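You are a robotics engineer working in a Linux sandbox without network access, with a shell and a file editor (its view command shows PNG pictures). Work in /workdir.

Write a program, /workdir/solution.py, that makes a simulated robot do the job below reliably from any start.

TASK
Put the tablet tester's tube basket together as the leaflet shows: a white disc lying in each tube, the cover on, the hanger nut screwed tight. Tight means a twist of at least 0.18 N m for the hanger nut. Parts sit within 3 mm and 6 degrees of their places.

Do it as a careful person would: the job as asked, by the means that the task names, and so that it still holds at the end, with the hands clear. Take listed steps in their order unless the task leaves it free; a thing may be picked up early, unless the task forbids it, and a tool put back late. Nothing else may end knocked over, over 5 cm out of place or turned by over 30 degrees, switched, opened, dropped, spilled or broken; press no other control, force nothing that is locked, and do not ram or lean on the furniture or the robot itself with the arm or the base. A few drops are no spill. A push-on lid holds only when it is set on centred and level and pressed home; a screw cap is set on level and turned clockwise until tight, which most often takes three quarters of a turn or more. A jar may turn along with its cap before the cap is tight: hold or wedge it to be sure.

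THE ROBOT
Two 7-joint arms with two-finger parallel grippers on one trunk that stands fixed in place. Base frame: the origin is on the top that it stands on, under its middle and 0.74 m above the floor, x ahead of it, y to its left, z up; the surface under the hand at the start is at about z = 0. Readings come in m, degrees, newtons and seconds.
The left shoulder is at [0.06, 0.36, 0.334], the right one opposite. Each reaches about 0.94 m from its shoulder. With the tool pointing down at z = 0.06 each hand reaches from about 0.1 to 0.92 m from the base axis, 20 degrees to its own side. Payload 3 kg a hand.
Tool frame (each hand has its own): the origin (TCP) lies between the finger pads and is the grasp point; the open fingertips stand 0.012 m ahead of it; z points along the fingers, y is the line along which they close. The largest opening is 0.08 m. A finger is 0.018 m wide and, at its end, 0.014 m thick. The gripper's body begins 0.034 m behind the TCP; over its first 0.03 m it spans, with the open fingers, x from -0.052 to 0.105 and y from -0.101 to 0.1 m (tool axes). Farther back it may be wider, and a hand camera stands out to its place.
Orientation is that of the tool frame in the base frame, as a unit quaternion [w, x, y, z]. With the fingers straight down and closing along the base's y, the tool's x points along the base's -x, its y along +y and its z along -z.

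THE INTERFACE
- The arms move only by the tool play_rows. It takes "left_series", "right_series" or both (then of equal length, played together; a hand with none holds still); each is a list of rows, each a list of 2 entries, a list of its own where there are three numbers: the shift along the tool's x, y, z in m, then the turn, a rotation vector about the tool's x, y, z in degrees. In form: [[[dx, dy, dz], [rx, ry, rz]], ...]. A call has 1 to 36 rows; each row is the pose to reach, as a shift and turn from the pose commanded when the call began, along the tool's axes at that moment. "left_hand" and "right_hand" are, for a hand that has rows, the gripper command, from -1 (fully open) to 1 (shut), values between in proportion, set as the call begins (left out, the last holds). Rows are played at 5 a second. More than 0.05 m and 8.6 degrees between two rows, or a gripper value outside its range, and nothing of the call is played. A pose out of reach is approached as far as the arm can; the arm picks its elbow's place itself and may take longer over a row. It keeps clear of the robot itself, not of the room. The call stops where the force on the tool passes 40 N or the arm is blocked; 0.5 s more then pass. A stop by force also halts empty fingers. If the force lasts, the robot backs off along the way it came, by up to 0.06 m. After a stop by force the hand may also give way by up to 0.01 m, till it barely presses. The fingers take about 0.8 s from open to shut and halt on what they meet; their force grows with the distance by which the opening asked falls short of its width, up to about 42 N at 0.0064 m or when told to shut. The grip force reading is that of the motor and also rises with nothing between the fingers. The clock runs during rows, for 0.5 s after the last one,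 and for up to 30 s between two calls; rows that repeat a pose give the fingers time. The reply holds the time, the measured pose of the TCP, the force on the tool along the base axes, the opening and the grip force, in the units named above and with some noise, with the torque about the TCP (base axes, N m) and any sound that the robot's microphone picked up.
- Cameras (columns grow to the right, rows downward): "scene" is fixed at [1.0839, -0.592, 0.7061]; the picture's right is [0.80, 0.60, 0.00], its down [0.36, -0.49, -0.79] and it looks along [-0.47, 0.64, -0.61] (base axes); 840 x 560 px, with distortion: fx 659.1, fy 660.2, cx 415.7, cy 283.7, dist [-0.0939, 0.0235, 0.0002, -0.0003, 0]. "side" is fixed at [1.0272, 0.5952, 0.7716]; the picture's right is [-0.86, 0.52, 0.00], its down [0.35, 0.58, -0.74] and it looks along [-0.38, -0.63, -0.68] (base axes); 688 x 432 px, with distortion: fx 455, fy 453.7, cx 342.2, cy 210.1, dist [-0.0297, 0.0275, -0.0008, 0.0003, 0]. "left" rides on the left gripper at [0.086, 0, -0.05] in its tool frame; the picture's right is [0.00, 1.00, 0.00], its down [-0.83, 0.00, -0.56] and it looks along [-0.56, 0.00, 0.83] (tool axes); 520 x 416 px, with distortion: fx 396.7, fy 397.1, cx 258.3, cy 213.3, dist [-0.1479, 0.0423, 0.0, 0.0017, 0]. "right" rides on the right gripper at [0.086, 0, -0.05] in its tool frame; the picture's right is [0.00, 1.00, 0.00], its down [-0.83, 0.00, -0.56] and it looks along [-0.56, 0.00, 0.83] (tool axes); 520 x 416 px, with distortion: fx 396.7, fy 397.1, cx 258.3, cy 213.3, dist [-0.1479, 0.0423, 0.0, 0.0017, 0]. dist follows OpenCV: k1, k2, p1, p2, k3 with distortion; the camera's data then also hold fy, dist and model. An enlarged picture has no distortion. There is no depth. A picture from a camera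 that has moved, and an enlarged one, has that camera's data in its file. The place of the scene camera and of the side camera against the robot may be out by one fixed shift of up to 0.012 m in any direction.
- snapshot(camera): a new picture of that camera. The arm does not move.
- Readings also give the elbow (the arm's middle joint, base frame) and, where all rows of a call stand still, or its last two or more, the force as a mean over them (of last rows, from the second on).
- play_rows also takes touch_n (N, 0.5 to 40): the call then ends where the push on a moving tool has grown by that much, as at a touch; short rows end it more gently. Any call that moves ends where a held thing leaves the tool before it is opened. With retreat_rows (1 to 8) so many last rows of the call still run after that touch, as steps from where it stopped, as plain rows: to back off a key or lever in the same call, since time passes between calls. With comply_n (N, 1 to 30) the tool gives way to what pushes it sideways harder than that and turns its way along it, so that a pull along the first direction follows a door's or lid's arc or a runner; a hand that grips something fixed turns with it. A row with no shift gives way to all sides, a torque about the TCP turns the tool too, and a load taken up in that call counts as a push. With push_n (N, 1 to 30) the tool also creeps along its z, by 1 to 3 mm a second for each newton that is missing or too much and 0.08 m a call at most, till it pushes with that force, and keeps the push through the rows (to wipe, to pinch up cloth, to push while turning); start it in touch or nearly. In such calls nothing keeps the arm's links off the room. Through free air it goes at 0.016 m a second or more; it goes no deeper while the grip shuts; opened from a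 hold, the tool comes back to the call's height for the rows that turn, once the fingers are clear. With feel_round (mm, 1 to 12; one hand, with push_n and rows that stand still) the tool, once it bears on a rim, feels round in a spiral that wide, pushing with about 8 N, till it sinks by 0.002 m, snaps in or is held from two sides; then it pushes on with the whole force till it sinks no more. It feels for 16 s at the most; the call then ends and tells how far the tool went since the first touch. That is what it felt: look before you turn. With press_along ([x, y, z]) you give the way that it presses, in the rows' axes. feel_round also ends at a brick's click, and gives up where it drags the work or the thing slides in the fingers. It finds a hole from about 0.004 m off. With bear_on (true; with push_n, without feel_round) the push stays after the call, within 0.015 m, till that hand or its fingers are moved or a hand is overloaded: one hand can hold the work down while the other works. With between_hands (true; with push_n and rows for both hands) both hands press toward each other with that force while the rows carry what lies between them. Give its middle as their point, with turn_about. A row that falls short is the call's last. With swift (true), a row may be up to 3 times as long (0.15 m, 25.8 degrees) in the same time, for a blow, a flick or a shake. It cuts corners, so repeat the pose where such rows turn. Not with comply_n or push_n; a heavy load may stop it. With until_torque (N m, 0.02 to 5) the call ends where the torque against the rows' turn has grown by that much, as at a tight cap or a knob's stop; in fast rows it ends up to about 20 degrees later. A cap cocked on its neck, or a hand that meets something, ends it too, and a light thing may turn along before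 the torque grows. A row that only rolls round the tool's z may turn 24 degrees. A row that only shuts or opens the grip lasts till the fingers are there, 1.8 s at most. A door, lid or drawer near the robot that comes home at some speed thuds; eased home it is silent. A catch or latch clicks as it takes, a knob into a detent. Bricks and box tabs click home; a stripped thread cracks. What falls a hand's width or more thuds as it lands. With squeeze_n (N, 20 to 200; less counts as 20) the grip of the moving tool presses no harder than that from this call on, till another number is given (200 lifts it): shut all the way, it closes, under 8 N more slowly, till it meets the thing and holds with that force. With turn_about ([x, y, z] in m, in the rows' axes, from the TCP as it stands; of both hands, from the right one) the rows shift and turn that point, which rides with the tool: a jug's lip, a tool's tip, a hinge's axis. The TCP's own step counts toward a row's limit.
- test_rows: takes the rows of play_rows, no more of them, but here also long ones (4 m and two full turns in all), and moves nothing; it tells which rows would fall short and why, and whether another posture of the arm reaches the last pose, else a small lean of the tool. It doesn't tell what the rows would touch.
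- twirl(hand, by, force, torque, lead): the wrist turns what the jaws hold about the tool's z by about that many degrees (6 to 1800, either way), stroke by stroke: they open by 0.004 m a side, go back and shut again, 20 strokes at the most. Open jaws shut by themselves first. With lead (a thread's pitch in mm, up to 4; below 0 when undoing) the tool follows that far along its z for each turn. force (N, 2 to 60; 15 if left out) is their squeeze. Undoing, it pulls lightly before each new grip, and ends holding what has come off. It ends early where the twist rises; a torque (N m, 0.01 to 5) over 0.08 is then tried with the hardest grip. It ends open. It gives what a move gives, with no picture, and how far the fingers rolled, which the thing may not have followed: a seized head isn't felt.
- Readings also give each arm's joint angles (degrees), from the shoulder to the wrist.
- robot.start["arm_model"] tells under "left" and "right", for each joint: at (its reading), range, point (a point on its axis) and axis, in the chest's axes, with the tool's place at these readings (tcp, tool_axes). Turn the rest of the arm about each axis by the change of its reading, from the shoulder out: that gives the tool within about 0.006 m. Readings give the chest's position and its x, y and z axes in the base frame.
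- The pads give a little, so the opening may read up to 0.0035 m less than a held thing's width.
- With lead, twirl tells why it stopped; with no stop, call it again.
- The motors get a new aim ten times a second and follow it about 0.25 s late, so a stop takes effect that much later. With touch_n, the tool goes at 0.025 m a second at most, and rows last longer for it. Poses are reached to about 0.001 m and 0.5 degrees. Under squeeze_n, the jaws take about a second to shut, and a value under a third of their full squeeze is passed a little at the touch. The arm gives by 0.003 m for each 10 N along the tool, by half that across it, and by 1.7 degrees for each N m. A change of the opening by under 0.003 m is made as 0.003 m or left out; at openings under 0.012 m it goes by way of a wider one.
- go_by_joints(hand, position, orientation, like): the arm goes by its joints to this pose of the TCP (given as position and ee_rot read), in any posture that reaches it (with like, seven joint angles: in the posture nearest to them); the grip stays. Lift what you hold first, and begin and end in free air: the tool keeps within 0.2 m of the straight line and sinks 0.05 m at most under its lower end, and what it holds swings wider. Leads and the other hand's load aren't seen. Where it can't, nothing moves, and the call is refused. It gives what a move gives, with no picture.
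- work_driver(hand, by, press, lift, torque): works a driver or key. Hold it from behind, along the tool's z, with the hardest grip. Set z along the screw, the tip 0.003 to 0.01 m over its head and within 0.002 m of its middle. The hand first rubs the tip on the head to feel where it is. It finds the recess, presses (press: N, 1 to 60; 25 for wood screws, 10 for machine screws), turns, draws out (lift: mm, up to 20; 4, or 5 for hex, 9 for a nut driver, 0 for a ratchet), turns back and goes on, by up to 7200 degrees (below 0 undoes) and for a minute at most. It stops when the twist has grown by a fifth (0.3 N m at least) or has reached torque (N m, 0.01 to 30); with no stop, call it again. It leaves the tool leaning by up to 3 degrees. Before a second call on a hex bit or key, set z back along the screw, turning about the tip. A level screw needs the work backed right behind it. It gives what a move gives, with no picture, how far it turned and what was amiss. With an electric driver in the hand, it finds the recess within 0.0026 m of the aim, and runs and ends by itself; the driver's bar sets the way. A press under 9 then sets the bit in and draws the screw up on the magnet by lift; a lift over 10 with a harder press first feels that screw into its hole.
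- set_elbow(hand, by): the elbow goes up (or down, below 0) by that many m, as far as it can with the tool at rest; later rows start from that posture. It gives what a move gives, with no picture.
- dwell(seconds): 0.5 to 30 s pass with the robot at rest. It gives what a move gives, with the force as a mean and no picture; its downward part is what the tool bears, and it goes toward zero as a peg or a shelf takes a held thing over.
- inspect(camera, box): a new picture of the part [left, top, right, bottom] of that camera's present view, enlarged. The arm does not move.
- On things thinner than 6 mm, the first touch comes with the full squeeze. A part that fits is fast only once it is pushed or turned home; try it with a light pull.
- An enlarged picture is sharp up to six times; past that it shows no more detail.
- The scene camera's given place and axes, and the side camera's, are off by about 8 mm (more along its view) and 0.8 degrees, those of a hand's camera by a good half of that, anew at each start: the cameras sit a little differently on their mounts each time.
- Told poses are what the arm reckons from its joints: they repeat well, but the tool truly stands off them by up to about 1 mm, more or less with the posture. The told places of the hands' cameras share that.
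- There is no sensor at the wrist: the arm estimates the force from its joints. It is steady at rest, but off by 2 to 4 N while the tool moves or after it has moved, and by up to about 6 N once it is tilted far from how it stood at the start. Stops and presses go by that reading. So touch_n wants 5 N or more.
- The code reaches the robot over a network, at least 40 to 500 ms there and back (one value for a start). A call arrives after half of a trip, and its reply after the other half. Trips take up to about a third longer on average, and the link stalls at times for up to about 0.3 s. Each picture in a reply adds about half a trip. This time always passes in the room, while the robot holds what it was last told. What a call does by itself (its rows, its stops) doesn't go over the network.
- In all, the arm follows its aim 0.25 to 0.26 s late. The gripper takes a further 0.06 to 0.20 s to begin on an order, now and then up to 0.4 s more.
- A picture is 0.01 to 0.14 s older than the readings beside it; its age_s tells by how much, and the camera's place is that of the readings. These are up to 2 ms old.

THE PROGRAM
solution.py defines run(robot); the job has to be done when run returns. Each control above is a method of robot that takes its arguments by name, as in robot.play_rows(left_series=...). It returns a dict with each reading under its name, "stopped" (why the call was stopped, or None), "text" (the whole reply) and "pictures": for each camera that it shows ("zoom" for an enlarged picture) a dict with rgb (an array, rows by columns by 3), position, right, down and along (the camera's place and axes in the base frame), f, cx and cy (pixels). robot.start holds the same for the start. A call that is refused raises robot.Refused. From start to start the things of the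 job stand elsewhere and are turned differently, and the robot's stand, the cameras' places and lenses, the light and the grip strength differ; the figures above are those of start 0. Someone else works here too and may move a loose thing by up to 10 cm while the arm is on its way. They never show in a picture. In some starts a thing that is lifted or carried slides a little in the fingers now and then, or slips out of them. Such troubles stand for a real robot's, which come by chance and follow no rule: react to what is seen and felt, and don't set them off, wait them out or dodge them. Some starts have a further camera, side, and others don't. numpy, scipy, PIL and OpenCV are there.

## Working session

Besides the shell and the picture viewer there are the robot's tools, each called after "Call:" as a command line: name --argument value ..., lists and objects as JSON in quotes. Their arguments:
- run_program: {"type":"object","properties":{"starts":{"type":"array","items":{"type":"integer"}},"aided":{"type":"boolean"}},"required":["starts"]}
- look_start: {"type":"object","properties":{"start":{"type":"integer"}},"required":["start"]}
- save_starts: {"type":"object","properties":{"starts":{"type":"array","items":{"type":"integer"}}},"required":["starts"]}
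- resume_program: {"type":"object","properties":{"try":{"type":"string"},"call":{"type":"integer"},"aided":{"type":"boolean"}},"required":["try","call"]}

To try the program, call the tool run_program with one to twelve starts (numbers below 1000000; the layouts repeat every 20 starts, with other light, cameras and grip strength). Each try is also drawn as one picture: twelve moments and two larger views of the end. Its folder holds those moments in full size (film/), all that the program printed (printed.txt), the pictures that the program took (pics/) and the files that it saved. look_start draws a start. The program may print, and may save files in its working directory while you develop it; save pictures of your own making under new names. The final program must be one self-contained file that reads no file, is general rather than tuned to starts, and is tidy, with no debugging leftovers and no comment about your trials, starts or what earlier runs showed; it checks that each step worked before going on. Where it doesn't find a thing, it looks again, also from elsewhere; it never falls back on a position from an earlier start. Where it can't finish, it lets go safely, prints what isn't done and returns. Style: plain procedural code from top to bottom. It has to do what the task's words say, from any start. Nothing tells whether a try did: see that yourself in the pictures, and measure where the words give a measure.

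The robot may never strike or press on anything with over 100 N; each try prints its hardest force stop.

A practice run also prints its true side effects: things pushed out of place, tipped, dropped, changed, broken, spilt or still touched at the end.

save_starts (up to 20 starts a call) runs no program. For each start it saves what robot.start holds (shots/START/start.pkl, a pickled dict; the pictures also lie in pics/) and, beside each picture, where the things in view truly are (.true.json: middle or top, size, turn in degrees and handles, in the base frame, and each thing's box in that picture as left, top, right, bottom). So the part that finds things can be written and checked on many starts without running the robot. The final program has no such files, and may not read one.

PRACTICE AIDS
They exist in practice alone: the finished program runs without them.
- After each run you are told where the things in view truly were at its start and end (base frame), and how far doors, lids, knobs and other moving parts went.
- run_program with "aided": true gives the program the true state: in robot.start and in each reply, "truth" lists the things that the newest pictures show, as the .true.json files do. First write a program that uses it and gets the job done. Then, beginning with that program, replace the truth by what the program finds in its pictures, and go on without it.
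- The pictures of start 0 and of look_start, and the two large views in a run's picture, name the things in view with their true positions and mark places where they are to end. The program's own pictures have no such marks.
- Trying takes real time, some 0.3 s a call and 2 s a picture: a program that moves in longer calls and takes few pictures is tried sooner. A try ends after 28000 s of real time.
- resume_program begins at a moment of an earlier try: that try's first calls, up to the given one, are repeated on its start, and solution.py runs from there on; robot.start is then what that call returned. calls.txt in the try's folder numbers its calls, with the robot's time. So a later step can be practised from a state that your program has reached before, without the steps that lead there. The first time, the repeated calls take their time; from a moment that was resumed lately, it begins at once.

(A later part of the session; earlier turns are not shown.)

```bash
cd /workdir && cut -c8-200 runs/007_start25/log.txt | head -90
```

```text
c37 v16 calibrate right [0.87 0.73] [578.75 -10.26 8.55] 7.58 [4.81 3.10 2.32 -0.72 0.17 -0.11]
c49 v21 calibrate left [0.87 0.74] [579.71 -10.33 9.93] 7.66 [-0.62 1.31 6.60 -0.31 0.02 -0.83]
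c49 v21 found plate 0.62 [684.27 175.35 10.78] 0.26 true-est [-0.28 -0.31 -1.78] true tilt 0
c49 v21 found cover 0.86 [464.38 266.96 9.90] 0.31 true-est [-0.39 -0.00 -1.15] true tilt 0
c49 v21 found nut 0.43 [499.53 -75.80 9.13] 0.22 
c49 v21 found tube 0.83 [461.77 -319.25 8.97] 0.25 true-est [0.32 -0.61 0.28] true tilt 0
c49 v21 found tube 0.76 [562.87 -105.35 8.71] 0.71 true-est [0.76 -0.35 0.55] true tilt 0
c49 v21 found tube 0.63 [663.07 -115.73 8.90] 0.24 true-est [0.77 -0.24 0.35] true tilt 0
c49 v21 found tube 0.60 [459.50 -30.37 9.17] 0.55 true-est [1.32 -0.30 0.08] true tilt 0
c49 v21 found tube 0.51 [704.81 43.51 9.03] 1.33 true-est [0.05 -0.23 0.23] true tilt 0
c49 v21 found tube 0.47 [702.55 -259.88 8.94] 0.82 true-est [0.94 -0.38 0.31] true tilt 0
c49 v21 found spacer 0.45 [656.86 8.84 8.93] 0.31 true-est [-0.77 0.11 0.07] true tilt 0
c49 v21 found disc 0.78 [488.22 380.10 9.17] 0.12 true-est [-0.22 -0.10 0.08] true tilt 0
c49 v21 found disc 0.67 [598.36 356.20 9.58] 0.20 true-est [-0.38 -0.20 -0.33] true tilt 0
c49 v21 found disc 0.65 [630.67 270.11 9.70] 0.19 true-est [-0.69 -0.10 -0.45] true tilt 0
c49 v21 found disc 0.62 [719.91 300.51 9.57] 0.08 true-est [0.09 -0.51 -0.32] true tilt 0
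c49 v21 found disc 0.62 [646.74 80.03 9.01] 0.15 true-est [-0.73 -0.02 0.24] true tilt 0
c49 v21 found disc 0.59 [503.88 81.93 9.01] 0.06 true-est [-0.88 0.07 0.24] true tilt 0
c53 v23 measure left spacer 0.85 [656.86 9.69 9.75] tilt 0.00 moved [0.09 0.80 0.81] true-est [-0.87 -0.69 -0.75] true tilt 0
c55 v24 take left spacer 0.53 shift [-0.44 0.46 0.04] angles [-150.00 -0.00 -0.00] open 30.00
c63 v24 gripped 14.40 21.60 in hand [0.03 0.16 35.61] [-0.00 -0.01 -1.00]
c66 v25 held spacer 0.80 change [0.20 0.06 -0.09 0.03 1.17 -0.01]
c66 v25 basket 0.77 change [0.14 0.19 -0.04 -0.00 -0.00 -0.05]
c66 v25 aim spacer 0 115.00 miss [0.03 0.67 1.16 0.93 -0.80 0.01] yaw -127.38
c71 v26 held spacer 0.93 change [0.42 0.03 -0.04 0.03 0.53 -0.01]
c71 v26 basket 0.78 change [-0.05 -0.01 -0.03 -0.00 0.00 0.07]
c71 v26 aim spacer 0 99.00 miss [0.02 -0.23 0.69 0.53 0.04 -0.08] yaw -127.31
c75 v26 put in spacer 0 rise 29.50 short -0.24 None [-0.80 0.30 0.40]
c79 v27 check spacer 0 0.83 [-0.17 -0.09 0.17 0.01 -0.04 0.00] true-est [-0.81 -0.86 -0.85] true tilt 0
c83 v29 measure left plate 0.93 [684.52 176.12 10.21] tilt 0.02 moved [0.25 0.81 -0.57] true-est [-0.53 -1.12 -1.21] true tilt 0
c85 v30 take left plate 0.92 shift [0.10 0.16 -0.09] angles [-105.00 -0.01 -0.01] open 36.00
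c93 v30 gripped 20.20 21.80 in hand [-0.04 -0.00 23.19] [-0.00 0.00 -1.00]
c96 v31 held plate 0.88 change [-0.54 0.09 0.10 -0.02 -0.19 -0.03]
c96 v31 basket 0.83 change [-0.13 0.09 -0.03 -0.00 0.00 0.10]
c96 v31 aim plate 0 79.00 miss [0.95 -0.94 0.15 -0.39 0.18 0.33] yaw -115.80
c101 v32 held plate 0.88 change [-0.04 0.03 -0.01 -0.01 -0.09 -0.13]
c101 v32 basket 0.85 change [0.01 -0.01 -0.10 0.00 0.01 -0.04]
c101 v32 aim plate 0 63.00 miss [-0.30 1.24 0.61 0.20 0.31 -0.01] yaw -115.98
c105 v32 put in plate 0 rise 6.00 short 0.20 None [0.00 0.80 -0.60]
c109 v33 check plate 0 0.86 [0.20 0.10 0.26 -0.18 0.03 -0.29] true-est [-0.69 -0.94 -0.72] true tilt 0
c114 v35 measure right tube 0.92 [461.96 -319.28 8.38] tilt 0.04 moved [0.28 0.09 -0.59] true-est [0.04 -0.70 0.87] true tilt 0
c116 v36 take right tube 0.93 shift [0.41 -0.04 -0.05] angles [60.00 -0.03 0.02] open 39.80
c124 v36 gripped 24.80 21.70 in hand [-0.32 0.03 82.17] [0.00 -0.00 -1.00]
c127 v37 held tube 0.79 change [0.31 0.51 -0.37 0.04 -0.10 0.00]
c127 v37 basket 0.47 change [-0.60 -1.14 -0.43 -0.03 0.02 -0.40]
c127 v37 seat 0.61 change [0.08 0.02 -0.01 -0.00 0.00 -0.05]
c127 v37 aim tube 0 122.00 miss [0.50 1.58 1.32 0.04 -0.47 0.63] yaw 52.29
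c131 v38 held tube 0.82 change [0.13 0.08 -0.32 -0.06 -0.15 -0.00]
c131 v38 basket 0.52 change [0.09 0.30 -0.36 -0.02 0.01 -0.02]
c131 v38 seat 0.64 change [0.07 0.02 -0.01 -0.00 0.00 -0.02]
c131 v38 aim tube 0 122.00 miss [-0.05 -0.58 0.20 0.31 -0.02 -0.21] yaw 52.30
c136 v39 held tube 0.81 change [0.04 0.01 -0.12 -0.03 -0.06 -0.00]
c136 v39 basket 0.57 change [0.15 0.29 -0.22 -0.00 0.01 -0.01]
c136 v39 seat 0.73 change [0.03 0.01 -0.01 0.00 0.00 -0.01]
c136 v39 aim tube 0 84.00 miss [0.20 -0.27 0.31 0.39 -0.07 0.32] yaw 52.29
c141 v40 held tube 0.85 change [0.10 0.00 0.05 -0.02 0.07 -0.00]
c141 v40 basket 0.62 change [0.03 -0.14 -0.12 -0.00 0.00 0.06]
c141 v40 seat 0.74 change [0.05 0.02 0.00 0.00 -0.00 0.00]
c141 v40 aim tube 0 54.00 miss [0.42 -0.87 -0.58 -0.44 0.14 -0.22] yaw 52.37
c145 v40 put in tube 0 rise 0.00 short 0.10 None [0.40 -1.40 1.30]
c149 v41 check tube 0 0.74 [-0.24 0.28 -0.50 -0.01 -0.04 0.00] true-est [-0.11 -0.22 0.66] true tilt 0
c153 v43 measure right tube 0.95 [563.97 -105.27 8.09] tilt 0.05 moved [0.75 0.37 -0.61] true-est [0.00 -0.72 1.16] true tilt 0
c155 v44 take right tube 0.94 shift [0.27 0.12 0.25] angles [120.00 -0.04 0.03] open 39.80
c163 v44 gripped 24.80 21.40 in hand [-0.56 0.07 82.86] [0.01 -0.00 -1.00]
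c166 v45 held tube 0.62 change [-0.25 0.25 0.05 0.21 -0.06 0.02]
c166 v45 basket 0.50 change [0.28 0.41 -0.11 0.01 0.00 0.33]
c166 v45 seat 0.64 change [0.07 0.06 0.01 0.00 0.00 0.14]
c166 v45 aim tube 1 122.00 miss [0.83 0.59 -0.57 0.21 -0.08 -0.47] yaw 112.83
c171 v46 held tube 0.61 change [-0.05 0.07 0.01 -0.04 -0.01 -0.00]
c171 v46 basket 0.56 change [-0.22 0.19 0.12 0.02 0.00 -0.23]
c171 v46 seat 0.69 change [0.14 0.10 0.02 0.00 0.00 0.29]
c171 v46 aim tube 1 84.00 miss [1.19 0.19 0.50 -0.16 -0.03 0.14] yaw 112.75
c176 v47 held tube 0.53 change [-0.07 0.03 0.01 -0.06 -0.03 -0.01]
c176 v47 basket 0.56 change [0.15 -0.06 -0.13 0.02 0.01 0.25]
c176 v47 seat 0.72 change [0.08 0.07 0.02 0.00 0.00 0.07]
c176 v47 aim tube 1 54.00 miss [-0.17 1.44 0.56 0.13 0.45 0.14] yaw 112.79
c180 v47    reply play_rows stopped in row 7 (right hand): the force on the tool changed by as much as was asked; the commanded pose now lies on the row's line, as far along as the tool got
c180 v47 stopped right stopped in row 7 (right hand): the force on the tool changed by as much as was asked; the commanded pose now lies on the row's line, as far along as the tool got [-0.90 -
c180 v47 put in tube 1 rise 0.00 short 4.87 stopped in row 7 (right hand): the force on the tool changed by as much as was asked; the commanded pose now lies on the row's line, as far along as 
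c180 v47 Traceback (most recent call last):
"solution.py", line 1561, in run
: _run(_Counting(robot))
  ~~~~^^^^^^^^^^^^^^^^^^
"solution.py", line 1507, in run
_in(hand, kind, number)
~~~^^^^^^^^^^^^^^^^^^^^
"solution.py", line 1450, in put_in
se Trouble(f"the {kind} catches on its way in")
th>.Trouble: the tube catches on its way in
```

```bash
cd /workdir && wc -l src/*.py && cat src/00_head.py src/10_models.py
```

```text
   94 src/00_head.py
   63 src/10_models.py
  216 src/20_fit.py
   46 src/30_calib.py
  263 src/35_detect.py
  247 src/40_arm.py
  103 src/50_look.py
  262 src/60_handle.py
  166 src/70_build.py
   51 src/90_run.py
   55 src/dev_tail.py
   25 src/p2.py
   41 src/p3.py
   43 src/probe_lib.py
 1675 total
"""Put the disintegration tube basket together: spacer, guide plate, six tubes, six discs, cover, hanger nut.

The hand cameras survey the table and are calibrated on the basket's base. Every part is measured by fitting the
edges of its model to enlarged pictures, once where it lies and once more in the fingers. Parts that lie or lean are
first stood upright on the mat. Lengths are in metres and angles in degrees unless a name says otherwise.
"""
import cv2
import numpy as np
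from scipy import ndimage
from scipy.spatial.transform import Rotation

MM = 0.001
UP = np.array([0.0, 0.0, 1.0])
HANDS = ("left", "right")
SIDE = {"left": 1.0, "right": -1.0}
S = {}  # all that is known during one run


class Trouble(Exception):
    """A step went wrong in a way that a fresh look and another attempt may mend."""


# ---------------------------------------------------------------- geometry

def unit(v):
    v = np.asarray(v, float)
    return v / np.maximum(np.linalg.norm(v, axis=-1, keepdims=True), 1e-12)


def norm(v):
    return float(np.linalg.norm(v))


def heading(degrees):
    a = np.radians(degrees)
    return np.stack([np.cos(a), np.sin(a), 0.0 * a], axis=-1)


def bearing(v):
    return float(np.degrees(np.arctan2(v[1], v[0])))


def wrap(degrees, period=360.0):
    return (degrees + period / 2) % period - period / 2


def angle_between(a, b):
    return float(np.degrees(np.arccos(np.clip(unit(a) @ unit(b), -1.0, 1.0))))


def turn(axis, degrees):
    return Rotation.from_rotvec(unit(axis) * np.radians(degrees)).as_matrix()


def swing(a, b):
    """The smallest rotation that takes direction a to direction b."""
    axis = np.cross(unit(a), unit(b))
    if norm(axis) < 1e-9:
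        axis = np.cross(a, [0.6, 0.8, 0.0])
    return turn(axis, angle_between(a, b))


def frame(position, rotation=None):
    T = np.eye(4)
    T[:3, 3] = position
    if rotation is not None:
        T[:3, :3] = rotation
    return T


def invert(T):
    return frame(-T[:3, :3].T @ T[:3, 3], T[:3, :3].T)


def carry(T, points):
    return np.asarray(points, float) @ T[:3, :3].T + T[:3, 3]


def shifted(T, shift):
    return frame(T[:3, 3] + shift, T[:3, :3])


def nudged(T, step):
    """T shifted by step[:3] and turned about its own origin by the rotation vector step[3:] (radians)."""
    return frame(T[:3, 3] + step[:3], Rotation.from_rotvec(step[3:]).as_matrix() @ T[:3, :3])


def difference(T, T0):
    """The step that nudges T0 to T."""
    return np.r_[T[:3, 3] - T0[:3, 3], Rotation.from_matrix(T[:3, :3] @ T0[:3, :3].T).as_rotvec()]


def tilt_of(T):
    return angle_between(T[:3, 2], UP)


# ---------------------------------------------------------------- the parts

MAT_TOP = 9.0 * MM
LEAFLET = (0.42, 0.297, 25.0)                            # its width, its height and how far it leans back
RING = 31.0 * MM * heading(60.0 * np.arange(6))          # the tubes' places round the post
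RODS = 41.0 * MM * heading(90.0 + 120.0 * np.arange(3))
AXIS = np.zeros((1, 3))


def circles(centres, z, r, rule):
    """Circular edges, given in mm. The rule tells from where the edge shows: see edge_shows."""
    return [(c[0], c[1], z * MM, r * MM, rule) for c in centres]


def pillars(centres, z0, z1, r):
    return [(c[0], c[1], z0 * MM, z1 * MM, r * MM) for c in centres]


def solid(centres, z0, z1, r, holes=(), hole_r=0.0):
    return [(c[0], c[1], z0 * MM, z1 * MM, r * MM, holes, hole_r * MM) for c in centres]


# Each model stands on z = 0 of its own frame: circular edges, pillars whose sides show, and solids that hide edges.
MODELS = {
    "base": dict(
        circles=circles(RING, 11.75, 13.2, "near lip") + circles(RING, 6.0, 13.33, "far foot")
        + circles(AXIS, 12.25, 47.0, "far top") + circles(AXIS, 108.0, 2.0, "top") + circles(RODS, 66.0, 0.75, "top"),
        pillars=pillars(AXIS, 20.0, 106.0, 2.96) + pillars(RODS, 20.0, 61.0, 1.95),
        solids=solid(AXIS, 6.0, 11.5, 46.5, RING, 13.7) + solid(AXIS, 12.0, 106.0, 2.8) + solid(RODS, 12.0, 63.0, 1.8),
        height=108.0 * MM, radius=47.0 * MM),
    "plate": dict(
        circles=circles(RING, 4.9, 13.2, "near lip") + circles(RING, 0.4, 13.35, "far foot")
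        + circles(AXIS, 5.25, 46.95, "far top") + circles(AXIS, 0.5, 46.8, "near foot")
        + circles(AXIS, 19.7, 11.0, "near top") + circles(AXIS, 19.3, 3.35, "near lip")
        + circles(RODS, 4.9, 2.37, "near lip"),
        pillars=pillars(AXIS, 7.0, 19.0, 11.0),
        solids=solid(AXIS, 0.5, 4.8, 46.3, RING, 13.7) + solid(AXIS, 6.0, 19.2, 10.6, AXIS, 4.5),
        height=20.0 * MM, radius=47.0 * MM),
    "cover": dict(
        circles=circles(AXIS, 1.45, 45.0, "top") + circles(AXIS, 14.1, 9.0, "far top") + circles(AXIS, 14.5, 3.32, "top"),
        pillars=pillars(AXIS, 3.0, 13.0, 8.95),
        solids=solid(AXIS, 2.0, 13.8, 8.6, AXIS, 4.0),
        height=14.5 * MM, radius=45.0 * MM),
    "spacer": dict(
        circles=circles(AXIS, 35.5, 7.97, "top rim") + circles(AXIS, 34.7, 3.35, "near lip")
        + circles(AXIS, 0.6, 7.97, "foot rim"),
        pillars=pillars(AXIS, 1.0, 35.0, 7.97), solids=[], height=36.0 * MM, radius=8.0 * MM),
    "tube": dict(
        circles=circles(AXIS, 77.2, 12.87, "top rim") + circles(AXIS, 77.2, 10.9, "top")
        + circles(AXIS, 0.3, 12.87, "foot rim") + circles(AXIS, 0.3, 10.9, "underside"),
        pillars=pillars(AXIS, 2.0, 75.5, 12.87), solids=[], height=77.5 * MM, radius=12.9 * MM),
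    "disc": dict(
        circles=circles(AXIS, 9.0, 10.35, "top rim") + circles(AXIS, 0.5, 10.35, "foot rim"),
        pillars=pillars(AXIS, 1.0, 8.5, 10.35), solids=[], height=9.5 * MM, radius=10.35 * MM),
    "nut": dict(
        circles=circles(AXIS, 13.6, 11.8, "top outline") + circles(AXIS, 0.4, 11.8, "foot outline"),
        pillars=pillars(AXIS, 1.0, 13.0, 11.7) + pillars(AXIS, 20.5, 26.0, 2.55),
        solids=solid(AXIS, 0.5, 13.2, 11.2) + solid(AXIS, 13.0, 17.0, 5.0) + solid(AXIS, 17.0, 42.0, 2.1),
        height=44.0 * MM, radius=12.0 * MM, brass=True),
}
WANTED = {"spacer": 1, "plate": 1, "tube": 6, "disc": 6, "cover": 1, "nut": 1}
```

```bash
cd /workdir && cat src/20_fit.py src/30_calib.py
```

```text
# ---------------------------------------------------------------- pictures

def make_view(hand, picture, tool, opening):
    """A picture with the told pose of its camera, the told pose of the tool and the fingers' opening."""
    u, _, vt = np.linalg.svd(np.c_[picture["right"], picture["down"], picture["along"]])
    return dict(hand=hand, rgb=picture["rgb"], told=frame(picture["position"], u @ vt), tool=tool, opening=opening,
                focal=np.array([picture["f"], picture.get("fy", picture["f"])]),
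                centre=np.array([picture["cx"], picture["cy"]]), dist=np.array(picture.get("dist", np.zeros(5))))


def camera_of(view):
    return view["told"] @ S["mount error"][view["hand"]]


def project(view, points, camera=None):
    """Pixels and depths of points given in the base frame."""
    camera = camera_of(view) if camera is None else camera
    local = (points - camera[:3, 3]) @ camera[:3, :3]
    depth = np.maximum(local[..., 2], 1e-3)
    x, y = local[..., 0] / depth, local[..., 1] / depth
    k1, k2, p1, p2, _ = view["dist"]
    r2 = np.minimum(x * x + y * y, 1.5)
    gain = 1 + k1 * r2 + k2 * r2 * r2
    bent = np.stack([x * gain + 2 * p1 * x * y + p2 * (r2 + 2 * x * x),
                     y * gain + p1 * (r2 + 2 * y * y) + 2 * p2 * x * y], axis=-1)
    return bent * view["focal"] + view["centre"], depth


def in_picture(view, pixels, margin=2):
    rows, columns = view["rgb"].shape[:2]
    return ((pixels[..., 0] > margin) & (pixels[..., 0] < columns - 1 - margin)
            & (pixels[..., 1] > margin) & (pixels[..., 1] < rows - 1 - margin))


def sample(image, pixels):
    """The image's values at the pixels, whatever the shape of their array."""
    flat = pixels.reshape(-1, 2).astype(np.float32)
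    count = len(flat)
    flat = np.concatenate([flat, np.zeros((-count % 512, 2), np.float32)]).reshape(-1, 512, 2)
    values = cv2.remap(image, flat, None, cv2.INTER_LINEAR, borderMode=cv2.BORDER_REPLICATE)
    return values.reshape((-1,) + image.shape[2:])[:count].reshape(pixels.shape[:-1] + image.shape[2:])


def colours_of(view):
    """The picture without its colour cast, scaled so that the bare table comes out near 1 in each channel."""
    return view["rgb"].astype(np.float32) / S["white"][view["hand"]].astype(np.float32)


def edge_image(view, blur, brass):
    """Brightness and two colour differences. For brass, whose glints mislead, only how yellow the picture is."""
    if view.get("edge style") != (blur, brass):
        colours = cv2.GaussianBlur(colours_of(view), (0, 0), blur)
        if brass:
            red, green, blue = cv2.split(colours)
            view["edges"] = np.clip(((red + green) / 2 - blue) / (green + blue + 0.1), -0.05, 0.15)[..., None] * np.float32([1, 1, 1])
        else:
            view["edges"] = cv2.transform(colours, np.float32([[0.33, 0.34, 0.33], [1, -1, 0], [-0.5, -0.5, 1]]))
        view["edge style"] = (blur, brass)
    return view["edges"]


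def behind_fingers(view, points):
    """Which points the fingers hide, or nearly hide, from the camera."""
    to_tool = invert(view["tool"])
    eye, ends = carry(to_tool, camera_of(view)[:3, 3]), carry(to_tool, points)
    way = ends - eye
    way[np.abs(way) < 1e-9] = 1e-9
    hidden = np.zeros(len(points), bool)
    for side in (-1.0, 1.0):
        sides = np.sort(side * (view["opening"] / 2 + np.array([-1.0, 22.0]) * MM))
        a = (np.array([-10.5 * MM, sides[0], -40.0 * MM]) - eye) / way
        b = (np.array([10.5 * MM, sides[1], 12.0 * MM]) - eye) / way
        enter, leave = np.minimum(a, b).max(axis=1), np.maximum(a, b).min(axis=1)
        hidden |= (enter < leave) & (enter < 1.01) & (leave > 0)
    return hidden


# ---------------------------------------------------------------- fitting models to edges

def edge_shows(rule, rise, facing):
    """Whether a circular edge shows, from the view's parts along the axis (rise) and the outward radius (facing)."""
    above, below, near, far = rise > 0.08, rise < -0.08, facing > 0.04, facing < -0.04
    return {"top": above, "underside": below, "top rim": above | near, "foot rim": below | near,
            "top outline": (rise > 0) != (facing > 0), "foot outline": (rise < 0) != (facing > 0),
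            "far top": above & (facing < 0.04), "near top": above & near, "near foot": above & near,
            "near lip": above & (facing > -0.02), "far foot": above & far}[rule]


def hidden_by(solids, points, eye):
    """Which points lie behind one of the solids, all given in one part's frame."""
    way = eye - points
    way[np.abs(way[:, 2]) < 1e-9, 2] = 1e-9
    start = 0.7 * MM / np.linalg.norm(way, axis=1)
    hidden = np.zeros(len(points), bool)
    for x, y, z0, z1, r, holes, hole_r in solids:
        a, b = (z0 - points[:, 2]) / way[:, 2], (z1 - points[:, 2]) / way[:, 2]
        enter, leave = np.maximum(np.minimum(a, b), start), np.minimum(np.maximum(a, b), 1.0)
        flat = points[:, :2] - [x, y]
        nearest = -(flat * way[:, :2]).sum(axis=1) / np.maximum((way[:, :2] ** 2).sum(axis=1), 1e-12)
        for t in (enter, leave, np.minimum(np.maximum(nearest, enter), leave)):
            spot = flat + t[:, None] * way[:, :2]
            inside = (enter < leave) & ((spot ** 2).sum(axis=1) < r * r)
            for hole in holes:
                inside &= ((spot - hole[:2]) ** 2).sum(axis=1) > hole_r ** 2
            hidden |= inside
    return hidden


def outline(model, eye, spacing):
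    """Points, tangents and numbers of the edges that show from the eye, all in the part's frame."""
    points, tangents, numbers = [np.zeros((0, 3))], [np.zeros((0, 3))], [np.zeros(0, int)]
    for number, (x, y, z, r, rule) in enumerate(model["circles"]):
        count = int(np.clip(2 * np.pi * r / spacing, 10, 90))
        outward = heading(360.0 * (np.arange(count) + 0.3) / count)
        spots = outward * r + [x, y, z]
        sight = unit(eye - spots)
        shows = edge_shows(rule, sight[:, 2], (sight * outward).sum(axis=1))
        points.append(spots[shows])
        tangents.append(np.c_[-outward[shows, 1], outward[shows, 0], outward[shows, 2]])
        numbers.append(np.full(shows.sum(), number))
    for number, (x, y, z0, z1, r) in enumerate(model["pillars"], len(model["circles"])):
        distance = np.hypot(eye[0] - x, eye[1] - y)
        slant = distance / norm(eye - [x, y, z1])
        if distance < 1.5 * r:
            continue
        count = int(np.clip((z1 - z0) * slant / spacing, 1, 40))
        heights = z0 + (z1 - z0) * (np.arange(count) + 0.5) / count
        for side in (-1, 1):
            spot = r * heading(bearing(eye - [x, y, 0]) + side * np.degrees(np.arccos(r / distance))) + [x, y, 0]
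            points.append(spot + heights[:, None] * UP)
            tangents.append(np.tile(side * UP, (count, 1)))
            numbers.append(np.full(count, number))
    points, tangents, numbers = np.concatenate(points), np.concatenate(tangents), np.concatenate(numbers)
    shows = ~hidden_by(model["solids"], points, eye)
    return points[shows], tangents[shows], numbers[shows]


def edges_in_view(model, pose, view, spacing, screens=()):
    """The outline's points that the picture can show, and their tangents, in the part's frame."""
    eye = camera_of(view)[:3, 3]
    points, tangents, numbers = outline(model, carry(invert(pose), eye), spacing)
    places = carry(pose, points)
    shows = in_picture(view, project(view, places)[0], 4) & ~behind_fingers(view, places)
    for solids, screen_pose in list(screens) + view.get("screens", []):
        to_screen = invert(screen_pose)
        shows &= ~hidden_by(solids, carry(to_screen, places), carry(to_screen, eye))
    return points[shows], tangents[shows], numbers[shows]


def find_edges(view, image, places, tangents, reach):
    """Search across each edge point. Gives the offset of the picture's edge (m, across the line of sight), the
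    direction of that offset in the base frame, and the edge's contrast."""
    camera = camera_of(view)
    pixels, depth = project(view, places, camera)
    along = unit(project(view, places + 1e-4 * tangents, camera)[0] - pixels)
    across = np.c_[along[:, 1], -along[:, 0]]
    slope = np.stack([((project(view, places + 1e-4 * axis, camera)[0] - pixels) * across).sum(axis=1) / 1e-4
                      for axis in np.eye(3)], axis=1)
    scale = np.linalg.norm(slope, axis=1)
    span = max(reach * float(np.median(scale)), 1.5)
    step = max(0.5, span / 12)
    offsets = step * np.arange(-int(span / step) - 2, int(span / step) + 3)
    grid = (pixels[:, None, None] + offsets[None, :, None, None] * across[:, None, None]
            + np.array([-1.5, 0.0, 1.5])[None, None, :, None] * along[:, None, None])
    profile = sample(image, grid).mean(axis=2)
    contrast = np.linalg.norm(profile[:, 2:] - profile[:, :-2], axis=2) / (2 * step)
    offsets = offsets[1:-1]
    peak = (contrast[:, 1:-1] >= contrast[:, :-2]) & (contrast[:, 1:-1] >= contrast[:, 2:])
    merit = peak * np.sqrt(contrast[:, 1:-1]) * np.exp(-0.7 * (offsets[1:-1] / span) ** 2)
    best, rows = merit.argmax(axis=1) + 1, np.arange(len(places))
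    a, b, c = contrast[rows, best - 1], contrast[rows, best], contrast[rows, best + 1]
    found = offsets[best] + step * np.clip(0.5 * (a - c) / np.minimum(a - 2 * b + c, -1e-9), -1, 1)
    return found / scale, slope / scale[:, None], b * peak[rows, best - 1]


def edge_rows(model, pose, view, reach, screens=()):
    """One view's say on a pose: offsets, how each changes with a nudge of the part, weights and edge numbers."""
    pixel = norm(camera_of(view)[:3, 3] - pose[:3, 3]) / view["focal"][0]
    points, tangents, numbers = edges_in_view(model, pose, view, max(1.2 * MM, 3 * pixel), screens)
    if len(points) < 6:
        return np.zeros(0), np.zeros((0, 6)), np.zeros(0), numbers[:0]
    blur = round(float(np.clip(0.25 * reach / pixel, 0.9, 2.5)) * 2) / 2
    image, places = edge_image(view, blur, model.get("brass", False)), carry(pose, points)
    offset, direction, contrast = find_edges(view, image, places, tangents @ pose[:3, :3].T, reach)
    weight = contrast ** 2 / (contrast ** 2 + (0.012 / blur ** 0.5) ** 2)
    return offset, np.c_[direction, np.cross(places - pose[:3, 3], direction)], weight, numbers


def stiffness(xy=1.0, z=1.0, tilt=1000.0, spin=1000.0):
    """The inverse variances of a pose that is expected to within these metres and degrees."""
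    return np.diag(1.0 / np.array([xy, xy, z, np.radians(tilt), np.radians(tilt), np.radians(spin)]) ** 2)


def fit(model, pose, views, reach, prior, screens=(), finest=0.35 * MM):
    """Fit the model's edges to the views, starting from a pose that is right to within reach.
    Gives the pose and the share of its edges that the pictures bear out."""
    start, support = pose, 0.0
    reaches = [reach]
    while reaches[-1] > finest:
        reaches.append(max(finest, reaches[-1] * 0.6))
    for reach in [reach] + reaches + [reaches[-1]]:
        found = [edge_rows(model, pose, view, reach, screens) for view in views]
        offset, change, weight = (np.concatenate([rows[k] for rows in found]) for k in range(3))
        if len(offset) < 8:
            return pose, 0.0
        step, spread = np.zeros(6), max(0.45 * reach, 0.12 * MM)
        for width in (2.0, 1.0, 0.7, 0.7):
            miss = offset - change @ step
            w = weight / (1 + (miss / (width * spread)) ** 2) ** 2 / (3 * spread) ** 2
            step = np.linalg.solve(change.T @ (w[:, None] * change) + prior,
                                   change.T @ (w * offset) - prior @ difference(pose, start))
        support = float(np.mean(weight * (np.abs(offset - change @ step) < 0.75 * reach)))
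        pose = nudged(pose, step)
    return pose, support


def rough_shift(pose, view):
    """The level shift that lays the base's blue top, with its six grey pockets, best onto a picture."""
    circle = heading(30.0 * np.arange(12) + 30.0)
    blue = np.r_[43 * MM * circle[::2], 24 * MM * circle[::2], 12 * MM * circle] + 13 * MM * UP
    other = np.r_[RING + 9 * MM * UP, 55 * MM * circle + 6 * MM * UP]
    steps = np.arange(-30.0, 30.1, 1.5) * MM
    shifts = np.stack(np.meshgrid(steps, steps, [0.0]), axis=-1).reshape(-1, 1, 3)
    colours = cv2.GaussianBlur(colours_of(view), (0, 0), 6.0)
    bluish = (colours[..., 2] - colours[..., 1]) / (colours[..., 2] + 0.1)
    inside, around = (sample(bluish, project(view, carry(pose, spots) + shifts)[0]).mean(axis=1) for spots in (blue, other))
    return shifts[(inside - around).argmax(), 0]


def fit_mount(model, pose, views, reach, prior):
    """Find how the camera truly sits on its mount, from views of one part from several sides.
    Each view may be shifted a little on its own, as the told poses of the arm are not exact."""
    hand, count = views[0]["hand"], len(views)
    start, shifts, support = pose, np.array([rough_shift(pose, view) for view in views]), 0.0
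    for reach in [max(0.35 * MM, reach * 0.6 ** k) for k in (0, 0, 1, 2, 3, 4, 5, 6, 7)]:
        changes, offsets, weights = [], [], []
        for k, view in enumerate(views):
            seen = shifted(pose, shifts[k])
            offset, change, weight, _ = edge_rows(model, seen, view, reach)
            camera = camera_of(view)
            lever = change[:, 3:] + np.cross(seen[:3, 3] - camera[:3, 3], change[:, :3])
            own = np.zeros((len(offset), 3 * count))
            own[:, 3 * k:3 * k + 3] = change[:, :3]
            told = view["told"][:3, :3]
            changes.append(np.c_[change, -change[:, :3] @ told, -lever @ told, own])
            offsets.append(offset)
            weights.append(weight)
        change, offset, weight = np.concatenate(changes), np.concatenate(offsets), np.concatenate(weights)
        belief = np.diag(np.r_[np.diag(prior), np.diag(stiffness(5 * MM, 5 * MM, 0.6, 0.6)),
                               np.full(3 * count, (0.25 * MM) ** -2)])
        drift = np.r_[difference(pose, start), difference(S["mount error"][hand], np.eye(4)), shifts.ravel()]
        step, spread = np.zeros(len(drift)), max(0.45 * reach, 0.12 * MM)
        for width in (2.0, 1.0, 0.7, 0.7):
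            miss = offset - change @ step
            w = weight / (1 + (miss / (width * spread)) ** 2) ** 2 / (3 * spread) ** 2
            step = np.linalg.solve(change.T @ (w[:, None] * change) + belief, change.T @ (w * offset) - belief @ drift)
        support = float(np.mean(weight * (np.abs(offset - change @ step) < 0.75 * reach)))
        pose, shifts = nudged(pose, step[:6]), shifts + step[12:].reshape(-1, 3)
        S["mount error"][hand] = nudged(S["mount error"][hand], step[6:12])
    return pose, support, shifts
```

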